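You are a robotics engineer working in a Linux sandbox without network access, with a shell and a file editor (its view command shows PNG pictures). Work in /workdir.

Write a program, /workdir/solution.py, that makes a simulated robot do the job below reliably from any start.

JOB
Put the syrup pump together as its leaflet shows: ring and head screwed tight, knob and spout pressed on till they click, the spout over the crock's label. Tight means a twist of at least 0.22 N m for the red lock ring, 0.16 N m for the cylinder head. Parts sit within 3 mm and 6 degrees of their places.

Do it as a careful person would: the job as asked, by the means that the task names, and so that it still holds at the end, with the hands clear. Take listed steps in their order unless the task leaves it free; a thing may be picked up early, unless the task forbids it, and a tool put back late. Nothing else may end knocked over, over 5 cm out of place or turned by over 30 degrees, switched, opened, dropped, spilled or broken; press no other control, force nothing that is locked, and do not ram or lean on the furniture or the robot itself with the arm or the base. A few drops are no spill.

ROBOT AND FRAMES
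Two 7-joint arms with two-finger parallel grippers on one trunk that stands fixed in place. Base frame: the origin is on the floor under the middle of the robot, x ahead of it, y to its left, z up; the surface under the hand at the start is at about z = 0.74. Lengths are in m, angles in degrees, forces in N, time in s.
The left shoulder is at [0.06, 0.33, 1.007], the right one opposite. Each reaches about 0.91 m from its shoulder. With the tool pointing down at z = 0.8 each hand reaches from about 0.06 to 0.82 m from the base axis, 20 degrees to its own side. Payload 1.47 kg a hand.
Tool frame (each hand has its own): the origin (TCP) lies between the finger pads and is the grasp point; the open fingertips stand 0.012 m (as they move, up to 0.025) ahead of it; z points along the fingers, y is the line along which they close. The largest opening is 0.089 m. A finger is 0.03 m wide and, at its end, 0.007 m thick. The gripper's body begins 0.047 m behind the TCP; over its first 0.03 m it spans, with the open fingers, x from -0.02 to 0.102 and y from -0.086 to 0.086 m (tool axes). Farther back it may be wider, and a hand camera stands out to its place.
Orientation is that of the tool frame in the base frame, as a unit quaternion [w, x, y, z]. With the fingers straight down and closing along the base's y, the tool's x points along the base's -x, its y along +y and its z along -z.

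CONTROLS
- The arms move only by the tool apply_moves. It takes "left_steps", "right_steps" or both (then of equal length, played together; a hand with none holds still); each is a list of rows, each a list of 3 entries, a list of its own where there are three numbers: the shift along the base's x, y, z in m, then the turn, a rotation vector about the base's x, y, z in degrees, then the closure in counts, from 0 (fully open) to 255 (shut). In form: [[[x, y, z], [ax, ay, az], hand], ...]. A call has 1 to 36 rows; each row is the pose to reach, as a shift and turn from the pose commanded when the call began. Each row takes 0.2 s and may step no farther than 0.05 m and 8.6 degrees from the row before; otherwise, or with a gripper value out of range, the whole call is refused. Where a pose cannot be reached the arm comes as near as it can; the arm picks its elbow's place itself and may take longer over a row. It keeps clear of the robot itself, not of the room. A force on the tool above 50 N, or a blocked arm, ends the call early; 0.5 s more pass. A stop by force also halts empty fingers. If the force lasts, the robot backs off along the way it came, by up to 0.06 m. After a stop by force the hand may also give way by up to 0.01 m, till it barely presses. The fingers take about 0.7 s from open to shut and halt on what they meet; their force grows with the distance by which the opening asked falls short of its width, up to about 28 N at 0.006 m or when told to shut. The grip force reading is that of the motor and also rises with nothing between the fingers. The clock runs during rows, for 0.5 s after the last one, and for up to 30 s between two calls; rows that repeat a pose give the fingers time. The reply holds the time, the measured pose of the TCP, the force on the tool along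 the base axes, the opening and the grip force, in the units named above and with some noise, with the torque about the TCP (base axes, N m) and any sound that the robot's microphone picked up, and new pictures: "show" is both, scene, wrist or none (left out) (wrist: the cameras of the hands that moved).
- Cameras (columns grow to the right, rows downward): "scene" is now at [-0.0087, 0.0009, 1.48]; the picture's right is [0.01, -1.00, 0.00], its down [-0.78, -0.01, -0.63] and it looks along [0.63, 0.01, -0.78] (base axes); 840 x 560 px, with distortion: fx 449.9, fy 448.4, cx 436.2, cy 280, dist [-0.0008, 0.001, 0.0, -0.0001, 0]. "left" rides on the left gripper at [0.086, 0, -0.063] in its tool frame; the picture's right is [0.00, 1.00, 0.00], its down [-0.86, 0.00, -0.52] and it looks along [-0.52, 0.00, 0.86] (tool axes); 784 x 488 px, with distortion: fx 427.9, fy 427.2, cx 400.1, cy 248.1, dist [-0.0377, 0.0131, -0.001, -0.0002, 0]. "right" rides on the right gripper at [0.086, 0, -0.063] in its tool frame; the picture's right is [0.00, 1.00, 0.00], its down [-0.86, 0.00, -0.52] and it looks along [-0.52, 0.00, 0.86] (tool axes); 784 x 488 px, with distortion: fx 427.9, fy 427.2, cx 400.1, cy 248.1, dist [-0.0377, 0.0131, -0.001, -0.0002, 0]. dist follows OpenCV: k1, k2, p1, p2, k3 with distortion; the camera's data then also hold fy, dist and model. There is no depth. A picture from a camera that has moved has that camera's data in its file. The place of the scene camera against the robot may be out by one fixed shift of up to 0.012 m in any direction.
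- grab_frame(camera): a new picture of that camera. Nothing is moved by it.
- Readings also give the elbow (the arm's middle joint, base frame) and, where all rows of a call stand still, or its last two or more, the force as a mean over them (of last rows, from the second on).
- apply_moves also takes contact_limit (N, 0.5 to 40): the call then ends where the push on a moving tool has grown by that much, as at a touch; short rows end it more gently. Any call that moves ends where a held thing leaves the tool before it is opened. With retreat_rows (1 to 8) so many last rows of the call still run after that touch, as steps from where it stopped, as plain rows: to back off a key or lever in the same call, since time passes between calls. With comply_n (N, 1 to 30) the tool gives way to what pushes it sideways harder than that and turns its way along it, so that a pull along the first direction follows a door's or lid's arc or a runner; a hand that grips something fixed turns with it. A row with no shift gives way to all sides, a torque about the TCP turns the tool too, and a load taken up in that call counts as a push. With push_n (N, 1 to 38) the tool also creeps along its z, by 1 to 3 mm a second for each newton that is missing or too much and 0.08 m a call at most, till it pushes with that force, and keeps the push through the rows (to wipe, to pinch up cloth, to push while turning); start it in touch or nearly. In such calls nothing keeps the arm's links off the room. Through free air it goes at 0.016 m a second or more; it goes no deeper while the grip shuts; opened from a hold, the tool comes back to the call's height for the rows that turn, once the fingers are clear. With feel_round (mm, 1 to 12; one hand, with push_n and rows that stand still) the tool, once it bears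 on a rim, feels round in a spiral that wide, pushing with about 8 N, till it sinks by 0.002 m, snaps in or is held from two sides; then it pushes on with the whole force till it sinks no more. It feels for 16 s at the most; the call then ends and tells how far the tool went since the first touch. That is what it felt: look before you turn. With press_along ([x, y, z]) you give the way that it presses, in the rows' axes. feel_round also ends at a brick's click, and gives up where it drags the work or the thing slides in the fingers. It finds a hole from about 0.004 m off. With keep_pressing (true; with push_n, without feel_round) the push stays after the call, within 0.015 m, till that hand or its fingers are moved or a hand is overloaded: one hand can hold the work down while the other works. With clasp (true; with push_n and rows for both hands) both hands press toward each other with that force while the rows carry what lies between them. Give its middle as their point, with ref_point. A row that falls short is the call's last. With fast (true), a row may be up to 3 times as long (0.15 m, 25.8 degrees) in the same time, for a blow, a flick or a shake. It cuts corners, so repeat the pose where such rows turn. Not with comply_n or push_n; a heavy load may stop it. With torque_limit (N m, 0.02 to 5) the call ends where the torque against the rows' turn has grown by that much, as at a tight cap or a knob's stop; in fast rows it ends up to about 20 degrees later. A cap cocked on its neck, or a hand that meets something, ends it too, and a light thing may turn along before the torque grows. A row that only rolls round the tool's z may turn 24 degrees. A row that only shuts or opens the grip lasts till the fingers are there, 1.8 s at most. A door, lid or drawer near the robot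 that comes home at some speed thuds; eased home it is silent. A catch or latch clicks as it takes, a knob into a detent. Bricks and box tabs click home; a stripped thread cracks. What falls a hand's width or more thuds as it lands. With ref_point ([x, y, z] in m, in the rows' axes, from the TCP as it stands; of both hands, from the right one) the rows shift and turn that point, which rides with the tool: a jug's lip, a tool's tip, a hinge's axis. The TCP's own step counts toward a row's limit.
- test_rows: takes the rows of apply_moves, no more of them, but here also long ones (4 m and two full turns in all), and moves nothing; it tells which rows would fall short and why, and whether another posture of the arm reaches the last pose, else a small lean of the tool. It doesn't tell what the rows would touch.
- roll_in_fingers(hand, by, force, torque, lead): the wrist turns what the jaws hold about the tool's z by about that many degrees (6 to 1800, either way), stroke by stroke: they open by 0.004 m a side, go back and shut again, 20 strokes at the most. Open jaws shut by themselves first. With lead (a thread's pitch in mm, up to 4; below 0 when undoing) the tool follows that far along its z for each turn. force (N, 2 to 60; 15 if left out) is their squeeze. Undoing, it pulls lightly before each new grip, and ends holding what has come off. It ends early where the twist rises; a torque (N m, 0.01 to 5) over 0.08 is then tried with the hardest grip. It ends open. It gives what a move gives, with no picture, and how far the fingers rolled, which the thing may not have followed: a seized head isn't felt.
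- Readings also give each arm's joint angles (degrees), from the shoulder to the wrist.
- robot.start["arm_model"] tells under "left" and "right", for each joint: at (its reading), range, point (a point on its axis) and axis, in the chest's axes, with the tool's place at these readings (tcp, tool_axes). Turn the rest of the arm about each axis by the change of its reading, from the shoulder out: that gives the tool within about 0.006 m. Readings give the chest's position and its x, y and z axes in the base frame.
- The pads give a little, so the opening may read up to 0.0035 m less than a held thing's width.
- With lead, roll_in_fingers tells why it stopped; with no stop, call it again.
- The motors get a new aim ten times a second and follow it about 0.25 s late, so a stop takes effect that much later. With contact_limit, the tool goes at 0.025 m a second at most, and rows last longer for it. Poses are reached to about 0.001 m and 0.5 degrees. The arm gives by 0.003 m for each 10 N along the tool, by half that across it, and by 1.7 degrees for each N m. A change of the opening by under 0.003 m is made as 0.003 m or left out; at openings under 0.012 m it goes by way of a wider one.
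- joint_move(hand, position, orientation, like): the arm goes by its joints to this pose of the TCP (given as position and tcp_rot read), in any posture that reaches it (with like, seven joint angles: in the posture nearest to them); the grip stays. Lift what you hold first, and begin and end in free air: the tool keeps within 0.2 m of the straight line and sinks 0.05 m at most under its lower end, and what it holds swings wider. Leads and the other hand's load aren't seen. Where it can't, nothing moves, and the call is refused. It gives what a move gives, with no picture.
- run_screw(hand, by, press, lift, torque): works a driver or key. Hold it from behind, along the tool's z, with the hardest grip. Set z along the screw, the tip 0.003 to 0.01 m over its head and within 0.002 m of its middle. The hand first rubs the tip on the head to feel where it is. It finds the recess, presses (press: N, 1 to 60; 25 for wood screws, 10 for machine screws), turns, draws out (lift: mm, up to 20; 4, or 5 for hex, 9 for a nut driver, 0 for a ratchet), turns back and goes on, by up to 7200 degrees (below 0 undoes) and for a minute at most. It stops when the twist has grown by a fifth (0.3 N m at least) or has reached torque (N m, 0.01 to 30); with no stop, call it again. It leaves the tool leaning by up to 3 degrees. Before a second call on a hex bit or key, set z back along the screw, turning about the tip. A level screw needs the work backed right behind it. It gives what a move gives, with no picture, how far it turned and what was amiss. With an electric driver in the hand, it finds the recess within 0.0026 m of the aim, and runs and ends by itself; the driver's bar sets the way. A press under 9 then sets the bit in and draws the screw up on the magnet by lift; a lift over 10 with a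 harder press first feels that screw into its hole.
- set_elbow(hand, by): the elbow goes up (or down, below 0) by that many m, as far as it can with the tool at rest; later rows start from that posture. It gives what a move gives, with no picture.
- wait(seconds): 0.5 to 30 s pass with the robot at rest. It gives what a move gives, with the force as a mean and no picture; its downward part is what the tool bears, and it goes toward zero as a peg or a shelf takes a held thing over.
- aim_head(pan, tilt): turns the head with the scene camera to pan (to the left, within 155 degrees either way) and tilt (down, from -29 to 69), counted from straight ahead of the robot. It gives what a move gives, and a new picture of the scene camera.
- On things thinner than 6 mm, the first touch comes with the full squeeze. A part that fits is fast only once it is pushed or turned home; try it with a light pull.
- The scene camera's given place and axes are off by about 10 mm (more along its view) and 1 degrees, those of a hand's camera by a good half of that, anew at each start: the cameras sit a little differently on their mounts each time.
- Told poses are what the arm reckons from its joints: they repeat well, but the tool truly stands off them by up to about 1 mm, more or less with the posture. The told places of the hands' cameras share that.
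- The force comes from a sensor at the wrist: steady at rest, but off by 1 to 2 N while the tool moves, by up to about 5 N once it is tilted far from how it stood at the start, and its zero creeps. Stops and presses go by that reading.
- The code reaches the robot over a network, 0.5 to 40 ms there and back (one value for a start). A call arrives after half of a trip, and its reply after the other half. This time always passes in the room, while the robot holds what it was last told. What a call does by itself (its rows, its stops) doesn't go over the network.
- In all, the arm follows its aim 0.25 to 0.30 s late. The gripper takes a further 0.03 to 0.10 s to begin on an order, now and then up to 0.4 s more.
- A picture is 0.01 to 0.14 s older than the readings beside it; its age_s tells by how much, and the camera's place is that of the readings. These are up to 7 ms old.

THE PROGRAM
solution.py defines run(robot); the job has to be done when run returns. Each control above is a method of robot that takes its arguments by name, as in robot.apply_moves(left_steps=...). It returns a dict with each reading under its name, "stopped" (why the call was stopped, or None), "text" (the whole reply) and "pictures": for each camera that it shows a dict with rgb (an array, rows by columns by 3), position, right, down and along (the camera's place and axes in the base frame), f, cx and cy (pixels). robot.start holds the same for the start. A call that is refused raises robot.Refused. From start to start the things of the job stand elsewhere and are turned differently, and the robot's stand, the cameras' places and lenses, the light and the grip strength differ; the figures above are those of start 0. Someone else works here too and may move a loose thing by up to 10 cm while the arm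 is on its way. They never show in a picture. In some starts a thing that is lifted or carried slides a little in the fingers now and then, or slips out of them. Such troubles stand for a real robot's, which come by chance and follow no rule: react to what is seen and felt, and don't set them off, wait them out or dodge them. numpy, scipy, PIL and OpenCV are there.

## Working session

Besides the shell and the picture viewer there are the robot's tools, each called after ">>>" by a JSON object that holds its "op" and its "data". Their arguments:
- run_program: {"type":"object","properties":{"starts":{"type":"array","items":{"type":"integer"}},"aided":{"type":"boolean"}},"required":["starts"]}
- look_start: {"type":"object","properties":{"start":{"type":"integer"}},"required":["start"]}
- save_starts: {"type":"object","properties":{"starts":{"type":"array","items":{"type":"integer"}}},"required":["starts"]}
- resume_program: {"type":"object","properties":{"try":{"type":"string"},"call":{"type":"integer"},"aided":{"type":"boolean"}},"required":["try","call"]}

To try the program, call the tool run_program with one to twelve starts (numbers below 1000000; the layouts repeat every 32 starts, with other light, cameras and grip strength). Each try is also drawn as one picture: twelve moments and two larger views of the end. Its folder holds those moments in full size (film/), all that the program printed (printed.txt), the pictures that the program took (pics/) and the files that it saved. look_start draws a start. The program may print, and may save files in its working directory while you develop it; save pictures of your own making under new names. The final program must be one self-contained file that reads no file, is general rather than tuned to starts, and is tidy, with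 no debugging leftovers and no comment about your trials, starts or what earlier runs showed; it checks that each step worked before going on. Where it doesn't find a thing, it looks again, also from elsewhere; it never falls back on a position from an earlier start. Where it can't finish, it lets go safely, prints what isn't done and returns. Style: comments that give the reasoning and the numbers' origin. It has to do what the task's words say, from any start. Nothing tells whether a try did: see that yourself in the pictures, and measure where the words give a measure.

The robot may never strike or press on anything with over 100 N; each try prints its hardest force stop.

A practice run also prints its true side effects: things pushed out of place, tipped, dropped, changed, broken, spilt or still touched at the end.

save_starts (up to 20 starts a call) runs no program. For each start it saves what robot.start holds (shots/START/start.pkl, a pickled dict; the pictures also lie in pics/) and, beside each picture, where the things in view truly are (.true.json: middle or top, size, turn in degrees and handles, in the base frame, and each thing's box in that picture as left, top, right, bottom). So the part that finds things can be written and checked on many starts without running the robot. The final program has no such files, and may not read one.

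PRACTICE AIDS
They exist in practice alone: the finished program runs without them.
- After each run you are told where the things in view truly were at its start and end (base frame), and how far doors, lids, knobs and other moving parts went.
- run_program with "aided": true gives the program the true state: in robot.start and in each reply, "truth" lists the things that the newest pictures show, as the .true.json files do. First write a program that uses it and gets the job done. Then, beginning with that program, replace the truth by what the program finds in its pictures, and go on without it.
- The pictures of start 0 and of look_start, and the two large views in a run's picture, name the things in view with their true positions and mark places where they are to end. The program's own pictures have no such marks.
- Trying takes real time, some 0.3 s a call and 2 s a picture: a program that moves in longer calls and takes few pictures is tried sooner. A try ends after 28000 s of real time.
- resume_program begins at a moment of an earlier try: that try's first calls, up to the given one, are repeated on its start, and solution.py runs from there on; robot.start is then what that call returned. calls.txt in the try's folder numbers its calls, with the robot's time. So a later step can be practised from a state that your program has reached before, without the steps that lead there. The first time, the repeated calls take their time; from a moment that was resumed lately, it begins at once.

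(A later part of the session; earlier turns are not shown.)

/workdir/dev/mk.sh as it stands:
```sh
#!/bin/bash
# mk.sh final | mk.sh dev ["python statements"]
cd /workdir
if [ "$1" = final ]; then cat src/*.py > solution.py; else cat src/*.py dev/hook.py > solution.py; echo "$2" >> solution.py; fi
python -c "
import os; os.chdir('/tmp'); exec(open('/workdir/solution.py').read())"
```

```bash
cd /workdir && cat src/60_grasp.py src/25_parts.py; cat dev/hook.py
```

```text
# ---------------------------------------------------------------------------------------------
# Choosing an arm and a grasp
# ---------------------------------------------------------------------------------------------

@dataclass
class Plan:
    """How a part gets from one pose to another."""

    cost: float = np.inf
    arm: Arm = None
    start: np.ndarray = None  # a round part's frame is turned to suit the goal
    goal: np.ndarray = None
    grasp: np.ndarray = None  # the tool's pose in the part's frame
    contact: np.ndarray = None  # where the pads hold the part, in its frame

    @property
    def pick(self):
        return self.start @ self.grasp


def grasps(grip, contact, tilt):
    """Ways to lay the pads on a contact, as (cost, tool poses for all spins), the best first.

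    The hand is tilted about the line along which it closes; above 0, its camera is on top. The
    contact lies some way in from the pad's lower side edge and from its end, as far as leaves
    the pad's lowest corner above the grip's floor. The pad is 30 mm wide.
    """
    rotations = turn(Z, grip.spins) @ turn(Y, tilt) @ DOWN
    sin, cos = np.sin(np.radians(abs(tilt))), max(np.cos(np.radians(tilt)), 0.01)
    found = []
    for side in (15, 10, 20, 6, 24, 3.5):
        deepest = (contact[2] / MM - grip.floor - side * sin) / cos
        for end in {min(depth, deepest) for depth in (12, 7, 3)} if deepest > 2.8 else ():
            on_pad = np.array([np.copysign(1, tilt) * (side - 15), 0, -end]) * MM
            on_pad[2] += fingertip(grip.width * MM)
            cost = ((side - 15) / 8) ** 2 + 6 / end
            found.append((cost, pose(rotations, contact - rotations @ on_pad)))
    return sorted(found, key=lambda grasp: grasp[0])


class Planner:
    """Weighs all arms, tilts, spins and places on the pads for one part."""

    TILTS = sorted([*range(-60, 121, 15), -22, -7, 7, 22], key=abs)

    def __init__(self, arms, relief, failures):
        self.arms, self.relief, self.failures = arms, relief, failures

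    def reaching(self, arm, frames, lift):
        """The cost of coming down onto tool poses; what has failed before costs more."""
        costs = arm.effort(np.vstack([frames, raised(frames, lift)]), self.relief)
        failed = sum(4 * near(frames, frame, 0.03, 25) for by, frame in self.failures if by is arm)
        leaning = ((180 - lean(frames)) / 35) ** 2
        # Fingers that don't stand side by side couldn't come down on both sides of the part.
        askew = np.where(abs(frames[:, 2, 1]) < 0.2, 0, np.inf)
        travel = norm(swing(arm.tool, frames)) / 400 + norm((frames - arm.tool)[:, :3, 3])
        return costs.reshape(2, -1).max(0) + failed + leaning + askew + travel

    def carrying(self, part, start, goal, ceiling=np.inf):
        """The best plan for taking a part from one pose to another, if any is under a ceiling."""
        best, grip = Plan(ceiling), part.grip
        hand, gaping = hand_points(grip.width, grip.width + GAPE), hand_points(grip.width + GAPE)
        itself = Relief([(part.shape, start)])
        starts = [start, part.flipped(start, start[:3, 1])][:1 + part.two_ended]
        spins = np.array(grip.spins)
        # A round part may be put down at another spin than it was taken at.
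        respin = abs(wrapped(spins[:, None] - spins)) / 400
        respin[respin > 0] += 0 if part.round else np.inf
        # Weight that hangs beside the grip turns a part more easily about the closing line.
        respin += abs(grip.x * np.cos(np.radians(spins))) / 40
        for tilt, frame, (rank, height), arm in product(self.TILTS, starts, enumerate(grip.heights),
                                                        self.arms):
            contact = np.array([grip.x, 0, height]) * MM
            ways = grasps(grip, contact, tilt)
            if not ways or rank / 2 + (tilt / 35) ** 2 + ways[0][0] > best.cost:
                continue
            taking = self.reaching(arm, frame @ ways[0][1], 60)
            if np.isinf(taking).all():
                continue
            giving = self.reaching(arm, goal @ ways[0][1], part.entry - part.loose + 30)
            for cost, family in ways:
                if rank / 2 + cost + taking.min() + giving.min() >= best.cost:
                    break
                picks, places = frame @ family, goal @ family
                take = taking + self.relief.crowding(carry(picks, hand))
                take[np.isinf(itself.crowding(carry(picks, gaping)))] = np.inf
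                give = giving + self.relief.crowding(carry(places, hand))
                totals = rank / 2 + cost + take[:, None] + give + respin
                i, j = np.unravel_index(np.argmin(totals), totals.shape)
                if totals[i, j] < best.cost:
                    best = Plan(totals[i, j], arm, picks[i] @ inverse(family[j]), goal, family[j],
                                contact)
        return best

    def bearing(self, grip, frame):
        """The best plan for laying the fingers on a thing that stays where it is, with room to
        turn the hand by 30 degrees either way if the grip allows any spin.
        """
        best, contact = Plan(), np.array([grip.x, 0, grip.heights[0]]) * MM
        hand = hand_points(grip.width, grip.width + GAPE)
        for tilt, arm in product(self.TILTS, self.arms):
            for cost, family in grasps(grip, contact, tilt)[:2]:
                totals = (cost + self.reaching(arm, frame @ family, 40)
                          + self.relief.crowding(carry(frame @ family, hand)))
                if grip.spins == Grip.spins:
                    totals = ndimage.maximum_filter1d(totals, 5, mode='wrap')
                if totals.min() < best.cost:
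                    best = Plan(totals.min(), arm, frame, frame, cheapest(family, totals), contact)
        return best


# ---------------------------------------------------------------------------------------------
# The pump's parts, in mm, as measured in close pictures. Each frame lies in the middle of the
# part's foot, with z up and x toward the label when the pump stands assembled.
# ---------------------------------------------------------------------------------------------

def slab(bottom, top, half, at=(0, 0), corner=2):
    return Turned([(0, bottom), (corner, bottom), (corner, top), (0, top)], at,
                  np.subtract(half, corner))


def post(radius, height, at=(0, 0), bore=0, bottom=0):
    return Turned([(bore, bottom), (radius, bottom), (radius, height), (bore, height)], at)


def bent(corners, radius):
    """An evenly divided path along straight runs, rounded at their corners."""
    corners = np.array(corners, float)
    path = [corners[0]]
    for before, corner, after in zip(corners, corners[1:], corners[2:]):
        into, out = unit(corner - before), unit(after - corner)
        bend, axis = angle_between(into, out), unit(np.cross(into, out))
        start = corner - into * radius * np.tan(np.radians(bend / 2))
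        centre = start + radius * np.cross(axis, into)
        path += list(centre + turn(axis, np.linspace(0, bend, 12)) @ (start - centre))
    path = np.array(path + [corners[-1]])
    run = np.r_[0, np.cumsum(norm(np.diff(path, axis=0)))]
    return np.stack([np.interp(np.linspace(0, run[-1], 80), run, c) for c in path.T], 1)


def coil(radius, height, turns, wire):
    """A spring's wire: so many open turns, and three quarters of a flat one at each end."""
    run = np.linspace(-0.75, turns + 0.75, 24 * turns)
    rise = wire + (height - 2 * wire) * np.clip(run / turns, 0, 1)
    return Tube(turn(Z, 360 * run) @ X * radius + np.outer(rise, Z), wire)


CROCK = Shape(Turned([(0, 0), (9, 0), (11, 1), (12, 3), (12, 97.5), (11.7, 98.7), (10.7, 99.7),
                      (9.5, 100), (8.3, 99.7), (7.3, 98.7), (7, 97.5), (7, 7), (6.2, 5.5),
                      (5.4, 4.6), (4, 4), (0, 4)], half=(73, 38)))
CROCK_FLOOR = 6
CYLINDER_X, RISER_X = -40, 50
MOUTH, ROD_TOP = 128.6, 189  # heights over the body's foot: of both tubes, of the seated plunger
BODY = Shape(Turned([(15.3, 10), (19, 10), (19, 92), (25, 92), (25, 94), (19, 94), (19, 126.4),
                     (17.5, 128.6), (15.3, 128.6)], (CYLINDER_X, 0)),
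             Turned([(7.9, 10), (11, 10), (11, 127.6), (10, 128.9), (7.9, 128.9)], (RISER_X, 0)),
             slab(2, 10, (78, 12.7)), *[slab(0, 5, (7.5, 43), (x, 0)) for x in (-60.3, 60.3)])
FIN_X = 12
COVER = Shape(Pierced((87, 52), 2, [(CYLINDER_X, 20), (RISER_X, 12)]),
              slab(2, 16, (3.5, 22), (FIN_X, 0), corner=1))
RING = Shape(post(27.6, 12, bore=19.45))
COLLAR = Shape(post(13, 12, bore=6.6))
HEAD = Shape(Turned([(20, 0), (24.7, 0), (24.7, 15), (23, 17), (6.5, 17), (6.5, 14), (20, 14)]))
KNOB = Shape(Turned([(6.2, 0), (11, 0), (20, 12), (20, 22), (16, 27), (0, 27), (0, 12), (6.2, 12)]))
PLUNGER = Shape(Turned([(0, 0), (13.7, 0), (14.7, 2), (14.7, 15), (5.9, 15), (5.9, 92.4),
                        (4.6, 95), (0, 95)]))
SPOUT = Shape(Turned([(12.4, 0), (14.8, 0), (14.8, 21.2), (8, 27.4), (0, 27.4), (0, 18),
                      (11.3, 18), (11.3, 2)]),
              Tube(bent([(0, 0, 27.4), (0, 0, 48.5), (67.4, 0, 48.5), (73.7, 0, 30)], 11), 5.8))
# The spring is told from other things by its wire, but measured better as a plain sleeve.
WIRE = Shape(coil(12.6, 68, 10, 1.1))
SPRING = Shape(post(13.6, 68.4, bore=11.8, bottom=1.6))
LARGE_BALL, SMALL_BALL = Shape(Ball(9.5)), Shape(Ball(6.35))
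# The drying board with its two pegs and its ring socket: not a part, but in the fingers' way.
BOARD_TOP = 8
BOARD = Shape(slab(0, BOARD_TOP, (135, 100)), post(10, 22, (15, -65), bottom=BOARD_TOP),
              post(10, 28, (92, 54), bottom=BOARD_TOP), post(20, 16, (92, -45), 16, BOARD_TOP))




# ======================= development hook =======================
import pickle as _pk, time as _time, os as _os, sys as _sys, traceback as _tb, json as _json, glob as _glob
np.set_printoptions(suppress=True, linewidth=200, precision=3)
cv2.setNumThreads(1)
_NAME = {'crock':'syrup crock','drying board':'drying board','pump body':'pump body','cover':'crock cover','lock ring':'red lock ring','small ball':'small valve ball','large ball':'large valve ball','spring':'pump spring','plunger':'plunger','cylinder head':'cylinder head','collar':'portion collar','knob':'pump knob','spout':'pump spout'}
class H: n=0; t=0; truth=[]; out=None; rec=None; old=[]; job=None; stop=None; resume=None; quiet=0; pics=[]
def log(*a):
    print('%d %.0fs/%.0f'%(H.n,H.t,_time.process_time()),*a,file=H.out,flush=True)
def _records(d):
    out=[]
    with open(d+'/rec.pkl','rb') as f:
        while True:
            try: out.append(_pk.load(f))
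            except Exception: break
    for side in('left','right'):
        fs=iter(sorted(_glob.glob(d+'/pics/*_%s.png'%side),key=lambda f:int(f.split('/')[-1].split('_')[0]))[1:])
        for k,kw,r in out[1:]:
            if not isinstance(r,str) and side in r['pictures'] and 'file' not in r['pictures'][side]: r['pictures'][side]['file']=next(fs,'')
    return out
def _rgb(r):
    r=dict(r); r['pictures']={k:dict(p,rgb=cv2.imread(p['file'])[:,:,::-1].copy()) if _os.path.exists(p.get('file','')) else p for k,p in r.get('pictures',{}).items()}; return r
def _strip(r,live=True):
    r={k:v for k,v in r.items() if k!='text'}
    r['pictures']={k:{a:b for a,b in p.items() if a!='rgb'} for k,p in (r.get('pictures') or {}).items()}
    return r
class Ended(BaseException): pass
class Rob:
    def __init__(s,robot):
        s.r=robot; s.Refused=robot.Refused
        s.start=H.old[0][2] if H.old else robot.start
        if H.rec: _pk.dump(('start',{},_strip(s.start)),H.rec)
        s.i=0
    def __getattr__(s,k):
        def f(**kw):
            s.i+=1
            if s.i<len(H.old):
                k0,kw0,r=H.old[s.i]
                if k0!=k: log('DIVERGED',k0,k); raise Ended
                if not isinstance(r,str): r=_rgb(r)
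            else:
                try: r=getattr(s.r,k)(**kw)
                except s.Refused as e: r=str(e)
            if isinstance(r,str):
                if H.rec: _pk.dump((k,kw,r),H.rec); H.rec.flush()
                log('REFUSED',k,r); raise s.Refused(r)
            H.n+=1; H.t=r.get('time_s',H.t)
            if H.rec: _pk.dump((k,kw,_strip(r)),H.rec); H.rec.flush()
            if r.get('truth'): H.truth=r['truth']; H.all=r['truth']+[t for t in getattr(H,'all',[]) if not any(t['name']==u['name'] and (t['name']!='portion collar' or norm(np.subtract(t['centre'],u['centre']))<.01) for u in r['truth'])]
            if r.get('stopped') and 'asked' not in r['stopped']: log('   STOP',r['stopped'][:150])
            if r.get('heard'): log('   HEARD',r['heard'])
            for key in r:
                if 'out of reach' in key or 'short' in key: log('   SHORT',key[:60],str(r[key])[:100])
            return r
        return f
def _vs(thing,frame):
    if frame is None: return 'none'
    sk=carry(frame,thing.shape.skin); c=carry(frame,(CROCK if thing.name=='crock' else thing.shape).middle)
    T=[t for t in getattr(H,'all',[]) if t['name']==_NAME[thing.name]]
    s='%s hd%.1f ln%.1f'%(c,heading(frame),lean(frame))
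    if T:
        t=min(T,key=lambda t:norm(c-t['centre'])); s+=' err%s true hd%.0f ln%.0f'%(((c-t['centre'])*1e3).round(1),wrapped(t['yaw']-90),t['tilt'])
    return s
def _after(cls,name,fn):
    old=getattr(cls,name) if cls else globals()[name]
    def new(*a,**k):
        r=old(*a,**k)
        try: fn(r,*a,**k)
        except Ended: raise
        except Exception: log('hook error',_tb.format_exc()[-300:])
        return r
    if cls: setattr(cls,name,new)
    else: globals()[name]=new
def _plan(p):
    if not p.arm: return 'none'
    return '%.1f %s pad%s pick hd%.0f ln%.0f place hd%.0f ln%.0f'%(p.cost,p.arm.side,(carry(inverse(p.grasp),p.contact)*1e3).round(),heading(p.pick),180-lean(p.pick),heading(p.goal@p.grasp),180-lean(p.goal@p.grasp))
def _fit(r,shape,guess,*a,**k):
    who=_sys._getframe(2).f_code.co_name
    if who not in('measure','<listcomp>'): log('    fit',who,'m%.2f'%r[1],swing(guess,r[0]).round(1),((carry(r[0],k.get('pivot',shape.middle))-carry(guess,k.get('pivot',shape.middle)))*1e3).round(1))
_after(None,'fit',_fit)
_after(None,'camera_in_tool',lambda r,s:log('camera q%.2f'%r[1],swing(CAMERA,r[0]),(r[0]-CAMERA)[:3,3]*1e3))
_after(None,'lettering',lambda r,v,c,o:log('lettering',r,'hd%.0f'%heading(c),v.eye))
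_after(Bench,'find',lambda r,b,t,*a:log('  find',t.name,'m%.2f'%r[1],_vs(t,r[0])))
_after(Part,'measure',lambda r,t,*a:_sys._getframe(2).f_code.co_name=='locate' and log('  measure',t.name,'m%.2f'%r[1],_vs(t,r[0])))
_after(Planner,'carrying',lambda r,*a:(r.arm or r.cost==np.inf) and log('  plan',_plan(r)))
_after(Arm,'twist',lambda r,a,x:_sys._getframe(2).f_code.co_name=='tighten' and log('    twist %.2f'%(r-_sys._getframe(2).f_locals['slack']),a.read('contact_force')))
_after(Part,'evidence',lambda r,*a:len(a)>3 and log('    evidence %.2f'%r))
_after(Planner,'bearing',lambda r,*a:log('  bearing',_plan(r)))
_after(Job,'find_label',lambda r,j:log('label',_vs(j.crock,j.crock.pose)))
_after(Job,'take',lambda r,j,p:log('  taken w',j.arm.read('width'),j.arm.read('grip_force')))
_after(Job,'check_hold',lambda r,j,v:log('  hold',_vs(j.arm.held,v[-1].tool@j.arm.hold)))
_after(Arm,'touches',lambda r,a,g,*b,**k:log('    touches',_sys._getframe(2).f_code.co_name,r,((a.tool-g)[:3,3]*1e3).round(1),a.read('contact_force')))
_after(Arm,'push',lambda r,a,f,free:log('    push',f,a.tool[:3,3].round(4),a.read('contact_force')))
_after(Arm,'follow',lambda r,a,f,**k:'torque_limit' in k and log('    turn',r,len(f),'left %.0f'%swing(a.tool,f[-1])[2],'z%.4f'%a.tool[2,3],a.read('contact_force'),a.read('torque'),'wound %.0f'%_sys._getframe(3).f_locals.get('wound')))
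_after(Job,'assemble',lambda r,j,p,*c:log('DONE',p.name,_vs(p,j.crock.pose@p.seat(p.home))))
_persist=Job.persist
def _snap(j):
    b=j.bench
    return dict(n=H.n,k=H.k,i=H.rob.i,poses=[t.pose for t in b.things],levels={b.things.index(p):v for p,v in b.levels.items()},strangers=b.strangers[::2,::2].astype(np.float32),
        arms=[(a.camera,a.grey,a.opening) for a in j.arms],arm=j.arms.index(j.arm),clicks=j.link.clicks,label=b.label,readings=_strip(j.link.readings),all=getattr(H,'all',[]))
def _restore(j,s):
    b=j.bench
    for t,p in zip(b.things,s['poses']):
        t.pose=p
        if p is not None: t.hint=t.middle[:2]
    b.label=s.get('label',b.crock.pose[:3,0])
    for i,v in s['levels'].items(): b.mount(b.things[i],v)
    b.strangers=np.kron(s['strangers'],np.ones((2,2),np.float32))
    for a,v in zip(j.arms,s['arms']): a.camera,a.grey,a.opening=v
    j.arm=j.arms[s['arm']]; j.link.clicks=s['clicks']; j.link.readings.update(s['readings']); H.n=s['n']; H.all=s['all']; H.rob.i=s['i']
H.k=-1; H.state=None
def _p(j,name,step,*a):
    H.job=j; H.k+=1
    if H.state and H.k<H.state['k']: return True
    if H.state and H.k==H.state['k']:
        _restore(j,H.state)
    elif H.rec and H.k: _pk.dump(_snap(j),open('snap%d.pkl'%H.n,'wb'))
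    if name==H.stop: raise Ended
    def s(*a):
        log('==',name)
        try: return step(*a)
        except Trouble as e: log('TROUBLE',name,e,'@',' '.join(f.name for f in _tb.extract_tb(e.__traceback__) if f.name not in('new','s','act','follow','call'))); raise
    return _persist(j,name,s,*a)
Job.persist=_p
_run=run
def run(robot):
    H.out=open('log.txt','w'); H.rec=open('rec.pkl','wb')
    if H.resume:
        d='/workdir/runs/'+H.resume[0]; H.state=_pk.load(open(d+'/snap%d.pkl'%H.resume[1],'rb')); H.old=_records(d)[:1]; H.state['i']=0
        _pk.dump(H.state,open('snap%d.pkl'%H.resume[1],'wb'))
    H.rob=Rob(robot)
    try: _run(H.rob)
    except Ended: pass
    except Exception: log('CRASH',_tb.format_exc()); print('CRASH',_tb.format_exc()[-200:])
    import resource; log('END memory',resource.getrusage(resource.RUSAGE_SELF).ru_maxrss//1024)
```

```bash
cd /workdir && dev/mk.sh dev && echo built
```

```text
built
```

>>> {"op": "run_program", "data": {"starts": [12,18,23,28,30], "aided": true}}

```text
start 12: the program ran to its end; ended at 1273 s after 724 calls; force stops 0; side effects: none; picture: runs/029_start12/film.png
truly, at the start (base frame, m): syrup crock middle [0.424, 0.056, 0.79], turned -90.0 degrees; pump body middle [0.43, 0.202, 0.804], turned -88.0 degrees; crock cover middle [0.46, 0.328, 0.748], turned -95.0 degrees; large valve ball middle [0.273, 0.137, 0.749], turned 62.0 degrees; small valve ball middle [0.468, -0.111, 0.754], turned 143.0 degrees; pump spring middle [0.564, 0.159, 0.775], turned -15.0 degrees; plunger middle [0.476, -0.274, 0.774], turned 174.0 degrees; portion collar middle [0.319, -0.214, 0.754], turned 91.0 degrees; portion collar middle [0.248, -0.048, 0.752], turned -36.0 degrees; red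 lock ring middle [0.285, 0.206, 0.746], turned -90.0 degrees; cylinder head middle [0.291, 0.347, 0.748], turned 7.0 degrees; pump knob middle [0.584, 0.03, 0.753], turned 83.0 degrees; pump spout middle [0.686, -0.184, 0.752], turned 163.0 degrees; drying board middle [0.388, -0.121, 0.754], turned -91.0 degrees; black roller middle [0.475, -0.306, 0.765], turned -90.0 degrees; red roller middle [0.475, -0.367, 0.765], turned -90.0 degrees
truly, at the end (base frame, m): syrup crock middle [0.426, 0.056, 0.79], turned -90.0 degrees; pump body middle [0.426, 0.056, 0.81], turned -90.0 degrees; crock cover middle [0.426, 0.056, 0.848], turned -91.0 degrees; large valve ball middle [0.466, 0.055, 0.771], turned -60.0 degrees; small valve ball middle [0.376, 0.056, 0.859], turned -34.0 degrees; pump spring middle [0.465, 0.055, 0.805], turned 175.0 degrees; plunger middle [0.466, 0.055, 0.887], turned 47.0 degrees; portion collar middle [0.466, 0.056, 0.898], turned 44.0 degrees; portion collar middle [0.466, 0.055, 0.886], turned -62.0 degrees; red lock ring middle [0.466, 0.055, 0.849], turned -114.0 degrees; cylinder head middle [0.466, 0.055, 0.872], turned -2.0 degrees; pump knob middle [0.466, 0.055, 0.937], turned 36.0 degrees; pump spout middle [0.344, 0.058, 0.885], turned -93.0 degrees; brass thumb nut middle [0.28, -0.542, 0.748], turned -90.0 degrees; brass thumb nut middle [0.28, -0.604, 0.748], turned -90.0 degrees; black thumb nut middle [0.415, 0.712, 0.822], turned -90.0 degrees
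The pump is together.

start 18: the program ran to its end; ended at 1401 s after 809 calls; force stops 0; side effects: none; picture: runs/029_start18/film.png
truly, at the start (base frame, m): syrup crock middle [0.567, 0.072, 0.79], turned -94.0 degrees; pump body middle [0.648, 0.205, 0.804], turned -91.0 degrees; crock cover middle [0.664, 0.347, 0.748], turned -85.0 degrees; large valve ball middle [0.454, 0.177, 0.749], turned -38.0 degrees; small valve ball middle [0.596, -0.087, 0.754], turned -121.0 degrees; pump spring middle [0.723, -0.266, 0.754], turned -173.0 degrees; plunger middle [0.562, -0.002, 0.79], turned 167.0 degrees; portion collar middle [0.468, -0.241, 0.75], turned 132.0 degrees; red lock ring middle [0.393, 0.086, 0.746], turned -42.0 degrees; cylinder head middle [0.503, 0.265, 0.748], turned -102.0 degrees; pump knob middle [0.388, -0.017, 0.753], turned 39.0 degrees; pump spout middle [0.562, -0.19, 0.775], turned -87.0 degrees; drying board middle [0.582, -0.124, 0.754], turned -87.0 degrees; crumb pan middle [0.45, -0.4, 0.749], turned -90.0 degrees; black roller middle [0.625, -0.305, 0.765], turned -90.0 degrees
truly, at the end (base frame, m): syrup crock middle [0.537, 0.071, 0.79], turned -94.0 degrees; pump body middle [0.535, 0.07, 0.81], turned -94.0 degrees; crock cover middle [0.535, 0.069, 0.848], turned -94.0 degrees; small valve ball middle [0.485, 0.072, 0.859], turned 47.0 degrees; plunger middle [0.574, 0.067, 0.887], turned 172.0 degrees; portion collar middle [0.574, 0.068, 0.886], turned -40.0 degrees; portion collar middle [0.574, 0.067, 0.898], turned -14.0 degrees; red lock ring middle [0.574, 0.067, 0.849], turned -45.0 degrees; cylinder head middle [0.574, 0.067, 0.872], turned -78.0 degrees; pump knob middle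 [0.574, 0.067, 0.937], turned -99.0 degrees; pump spout middle [0.452, 0.076, 0.885], turned -96.0 degrees; brass thumb nut middle [0.43, -0.542, 0.748], turned -90.0 degrees; brass thumb nut middle [0.43, -0.604, 0.748], turned -90.0 degrees; crumb pan middle [0.45, -0.4, 0.749], turned -90.0 degrees; green nozzle cap middle [0.43, -0.666, 0.75], turned -90.0 degrees; batter nozzle middle [0.43, -0.735, 0.769], turned -90.0 degrees
spring: the fingers came down on something
spout: stopped in row 2 (right hand): the held thing left the tool; the commanded pose is now the measured one
The pump is together.

start 23: the program ran to its end; ended at 1288 s after 755 calls; force stops 0; side effects: none; picture: runs/029_start23/film.png
truly, at the start (base frame, m): syrup crock middle [0.492, 0.12, 0.79], turned 102.0 degrees; pump body middle [0.492, 0.255, 0.804], turned -86.0 degrees; crock cover middle [0.523, 0.4, 0.748], turned -82.0 degrees; large valve ball middle [0.652, 0.001, 0.749], turned -6.0 degrees; small valve ball middle [0.355, 0.293, 0.746], turned 147.0 degrees; pump spring middle [0.303, -0.067, 0.775], turned -140.0 degrees; plunger middle [0.323, 0.082, 0.787], turned -175.0 degrees; portion collar middle [0.628, 0.175, 0.746], turned 113.0 degrees; portion collar middle [0.332, 0.002, 0.754], turned -10.0 degrees; red lock ring middle [0.306, 0.161, 0.746], turned 104.0 degrees; cylinder head middle [0.378, 0.363, 0.748], turned -9.0 degrees; pump knob middle [0.504, -0.175, 0.761], turned 2.0 degrees; pump spout middle [0.695, -0.157, 0.752], turned 81.0 degrees; drying board middle [0.465, -0.08, 0.754], turned -90.0 degrees; black roller middle [0.525, -0.255, 0.765], turned -90.0 degrees; red roller middle [0.525, -0.317, 0.765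], turned -90.0 degrees
truly, at the end (base frame, m): syrup crock middle [0.491, 0.118, 0.79], turned 102.0 degrees; pump body middle [0.493, 0.116, 0.81], turned 102.0 degrees; crock cover middle [0.493, 0.116, 0.848], turned 102.0 degrees; plunger middle [0.453, 0.108, 0.887], turned 103.0 degrees; portion collar middle [0.453, 0.108, 0.898], turned 55.0 degrees; portion collar middle [0.453, 0.108, 0.886], turned 90.0 degrees; red lock ring middle [0.454, 0.108, 0.849], turned 74.0 degrees; cylinder head middle [0.454, 0.108, 0.872], turned 164.0 degrees; pump knob middle [0.453, 0.108, 0.937], turned 40.0 degrees; pump spout middle [0.573, 0.133, 0.885], turned 101.0 degrees; brass thumb nut middle [0.33, -0.492, 0.748], turned -90.0 degrees; brass thumb nut middle [0.33, -0.554, 0.748], turned -90.0 degrees; green nozzle cap middle [0.33, -0.616, 0.75], turned -90.0 degrees; roller frame middle [0.475, -0.61, 0.806], turned -90.0 degrees; crumb pan middle [0.35, -0.35, 0.749], turned -90.0 degrees; nozzle holder middle [0.33, -0.685, 0.753], turned -90.0 degrees
The pump is together.

start 28: the program ran to its end; ended at 1574 s after 845 calls; force stops 0; side effects: none; picture: runs/029_start28/film.png
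truly, at the start (base frame, m): syrup crock middle [0.68, 0.002, 0.79], turned 98.0 degrees; pump body middle [0.632, 0.143, 0.804], turned -90.0 degrees; crock cover middle [0.71, 0.268, 0.748], turned -92.0 degrees; large valve ball middle [0.531, -0.041, 0.749], turned 92.0 degrees; small valve ball middle [0.534, -0.149, 0.754], turned 1.0 degrees; pump spring middle [0.468, -0.035, 0.775], turned -55.0 degrees; plunger middle [0.634, -0.119, 0.795], turned 168.0 degrees; portion collar middle [0.836, -0.263, 0.746], turned 89.0 degrees; portion collar middle [0.459, -0.263, 0.746], turned 172.0 degrees; red lock ring middle [0.486, 0.048, 0.746], turned -118.0 degrees; cylinder head middle [0.566, 0.241, 0.748], turned 90.0 degrees; pump knob middle [0.897, -0.149, 0.753], turned -159.0 degrees; pump spout middle [0.591, -0.245, 0.775], turned -90.0 degrees; drying board middle [0.615, -0.18, 0.754], turned -90.0 degrees; crumb pan middle [0.5, -0.45, 0.749], turned -90.0 degrees; black roller middle [0.675, -0.355, 0.765], turned -90.0 degrees
truly, at the end (base frame, m): syrup crock middle [0.681, 0.002, 0.79], turned 98.0 degrees; pump body middle [0.683, 0.0, 0.81], turned 98.0 degrees; crock cover middle [0.683, 0.001, 0.848], turned 98.0 degrees; small valve ball middle [0.731, 0.007, 0.859], turned 9.0 degrees; plunger middle [0.643, -0.005, 0.887], turned 144.0 degrees; portion collar middle [0.644, -0.006, 0.898], turned 49.0 degrees; portion collar middle [0.644, -0.005, 0.886], turned -37.0 degrees; red lock ring middle [0.643, -0.005, 0.849], turned 169.0 degrees; cylinder head middle [0.643, -0.005, 0.872], turned 81.0 degrees; pump knob middle [0.643, -0.005, 0.937], turned -130.0 degrees; pump spout middle [0.591, -0.245, 0.775], turned -90.0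 degrees; brass thumb nut middle [0.48, -0.592, 0.748], turned -90.0 degrees; crumb pan middle [0.5, -0.45, 0.749], turned -90.0 degrees; brass thumb nut middle [0.48, -0.654, 0.748], turned -90.0 degrees; green nozzle cap middle [0.48, -0.716, 0.75], turned -90.0 degrees; black thumb nut middle [0.615, 0.662, 0.822], turned -90.0 degrees
cover: the crock's place couldn't be made out
spout: no hand can get at it
spout: no hand can get at it
spout: no hand can get at it
spout: no hand can get at it
spout: no hand can get at it
spout: no hand can get at it
spout: no hand can get at it
Not done: spout

start 30: the program ran to its end; ended at 1341 s after 774 calls; force stops 0; side effects: none; picture: runs/029_start30/film.png
truly, at the start (base frame, m): syrup crock middle [0.57, 0.11, 0.79], turned -90.0 degrees; pump body middle [0.581, 0.226, 0.804], turned -91.0 degrees; crock cover middle [0.645, 0.387, 0.748], turned -89.0 degrees; large valve ball middle [0.385, 0.177, 0.749], turned 38.0 degrees; small valve ball middle [0.701, 0.208, 0.746], turned -3.0 degrees; pump spring middle [0.408, -0.184, 0.754], turned 92.0 degrees; plunger middle [0.522, -0.19, 0.795], turned -35.0 degrees; portion collar middle [0.599, -0.01, 0.754], turned 144.0 degrees; portion collar middle [0.599, -0.075, 0.754], turned -166.0 degrees; red lock ring middle [0.386, -0.096, 0.746], turned 162.0 degrees; cylinder head middle [0.48, 0.389, 0.748], turned -45.0 degrees; pump knob middle [0.723, 0.03, 0.76], turned 2.0 degrees; pump spout middle [0.416, 0.087, 0.752], turned 98.0 degrees; drying board middle [0.577, -0.098, 0.754], turned -89.0 degrees; crumb pan middle [0.45, -0.35, 0.749], turned -90.0 degrees; black roller middle [0.625, -0.255, 0.765], turned -90.0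 degrees
truly, at the end (base frame, m): syrup crock middle [0.582, 0.201, 0.79], turned -94.0 degrees; pump body middle [0.583, 0.201, 0.81], turned -95.0 degrees; crock cover middle [0.583, 0.201, 0.848], turned -95.0 degrees; plunger middle [0.622, 0.198, 0.887], turned -101.0 degrees; portion collar middle [0.622, 0.198, 0.886], turned 63.0 degrees; portion collar middle [0.622, 0.198, 0.898], turned 61.0 degrees; red lock ring middle [0.622, 0.198, 0.849], turned 165.0 degrees; cylinder head middle [0.622, 0.198, 0.872], turned -71.0 degrees; pump knob middle [0.622, 0.198, 0.937], turned -73.0 degrees; pump spout middle [0.5, 0.209, 0.885], turned -95.0 degrees; brass thumb nut middle [0.43, -0.492, 0.748], turned -90.0 degrees; brass thumb nut middle [0.43, -0.554, 0.748], turned -90.0 degrees; green nozzle cap middle [0.43, -0.616, 0.75], turned -90.0 degrees; batter nozzle middle [0.43, -0.685, 0.769], turned -90.0 degrees; crumb pan middle [0.45, -0.35, 0.749], turned -90.0 degrees; nozzle holder middle [0.43, -0.685, 0.753], turned -90.0 degrees
spout: stopped in row 3 (left hand): the held thing left the tool; the commanded pose is now the measured one
The pump is together.
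```

```bash
cd /workdir && cat dev/step.sh; for s in 12 18 23 28 30; do echo "--- $s"; grep -E 'TROUBLE|STOP|HEARD|REFUSED|SHORT|CRASH' runs/029_start$s/log.txt | cut -c1-200; done
```

```text
#!/bin/bash
# step.sh run 'name' [first line] [last line]: compact log of a step
sed -n "/== $2/,/DONE $2/p" /workdir/runs/$1/log.txt | sed 's/^\([0-9]*\) [0-9]*s\/[0-9]* */\1 /;s/  */ /g;s/\[ /[/g;s/ \]/]/g' | uniq | sed -n "${3:-1},${4:-60}p" | cut -c1-150
--- 12
312 538s/91    HEARD thud
643 1108s/173    HEARD snap
710 1254s/233    HEARD snap
--- 18
333 558s/85    HEARD thud
353 594s/92 TROUBLE spring the fingers came down on something @ assemble take
381 655s/110 REFUSED joint_move it found no way there; nothing moved
718 1264s/232    HEARD snap
782 1359s/238    HEARD snap
783 1360s/238    STOP stopped in row 2 (right hand): the held thing left the tool; the commanded pose is now the measured one
783 1360s/238 TROUBLE spout stopped in row 2 (right hand): the held thing left the tool; the commanded pose is now the measured one @ assemble press ease move
--- 23
309 519s/76    HEARD thud
653 1059s/116    HEARD snap
742 1272s/188    HEARD snap
--- 28
180 305s/83 TROUBLE cover the crock's place couldn't be made out @ assemble put_on aim
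213 360s/87 REFUSED joint_move it found no way there; nothing moved
411 676s/117    HEARD thud
753 1243s/191    HEARD snap
765 1257s/220 TROUBLE spout no hand can get at it @ assemble take approach make_room reach_for
776 1300s/260 TROUBLE spout no hand can get at it @ assemble take approach make_room reach_for
789 1348s/295 TROUBLE spout no hand can get at it @ assemble take approach make_room reach_for
802 1395s/330 TROUBLE spout no hand can get at it @ assemble take approach make_room reach_for
815 1443s/371 TROUBLE spout no hand can get at it @ assemble take approach make_room reach_for
828 1490s/418 TROUBLE spout no hand can get at it @ assemble take approach make_room reach_for
841 1538s/461 TROUBLE spout no hand can get at it @ assemble take approach make_room reach_for
--- 30
315 527s/77    HEARD thud
666 1146s/225    HEARD snap
750 1305s/269    HEARD snap
751 1306s/269    STOP stopped in row 3 (left hand): the held thing left the tool; the commanded pose is now the measured one
751 1306s/269 TROUBLE spout stopped in row 3 (left hand): the held thing left the tool; the commanded pose is now the measured one @ assemble press ease move
```

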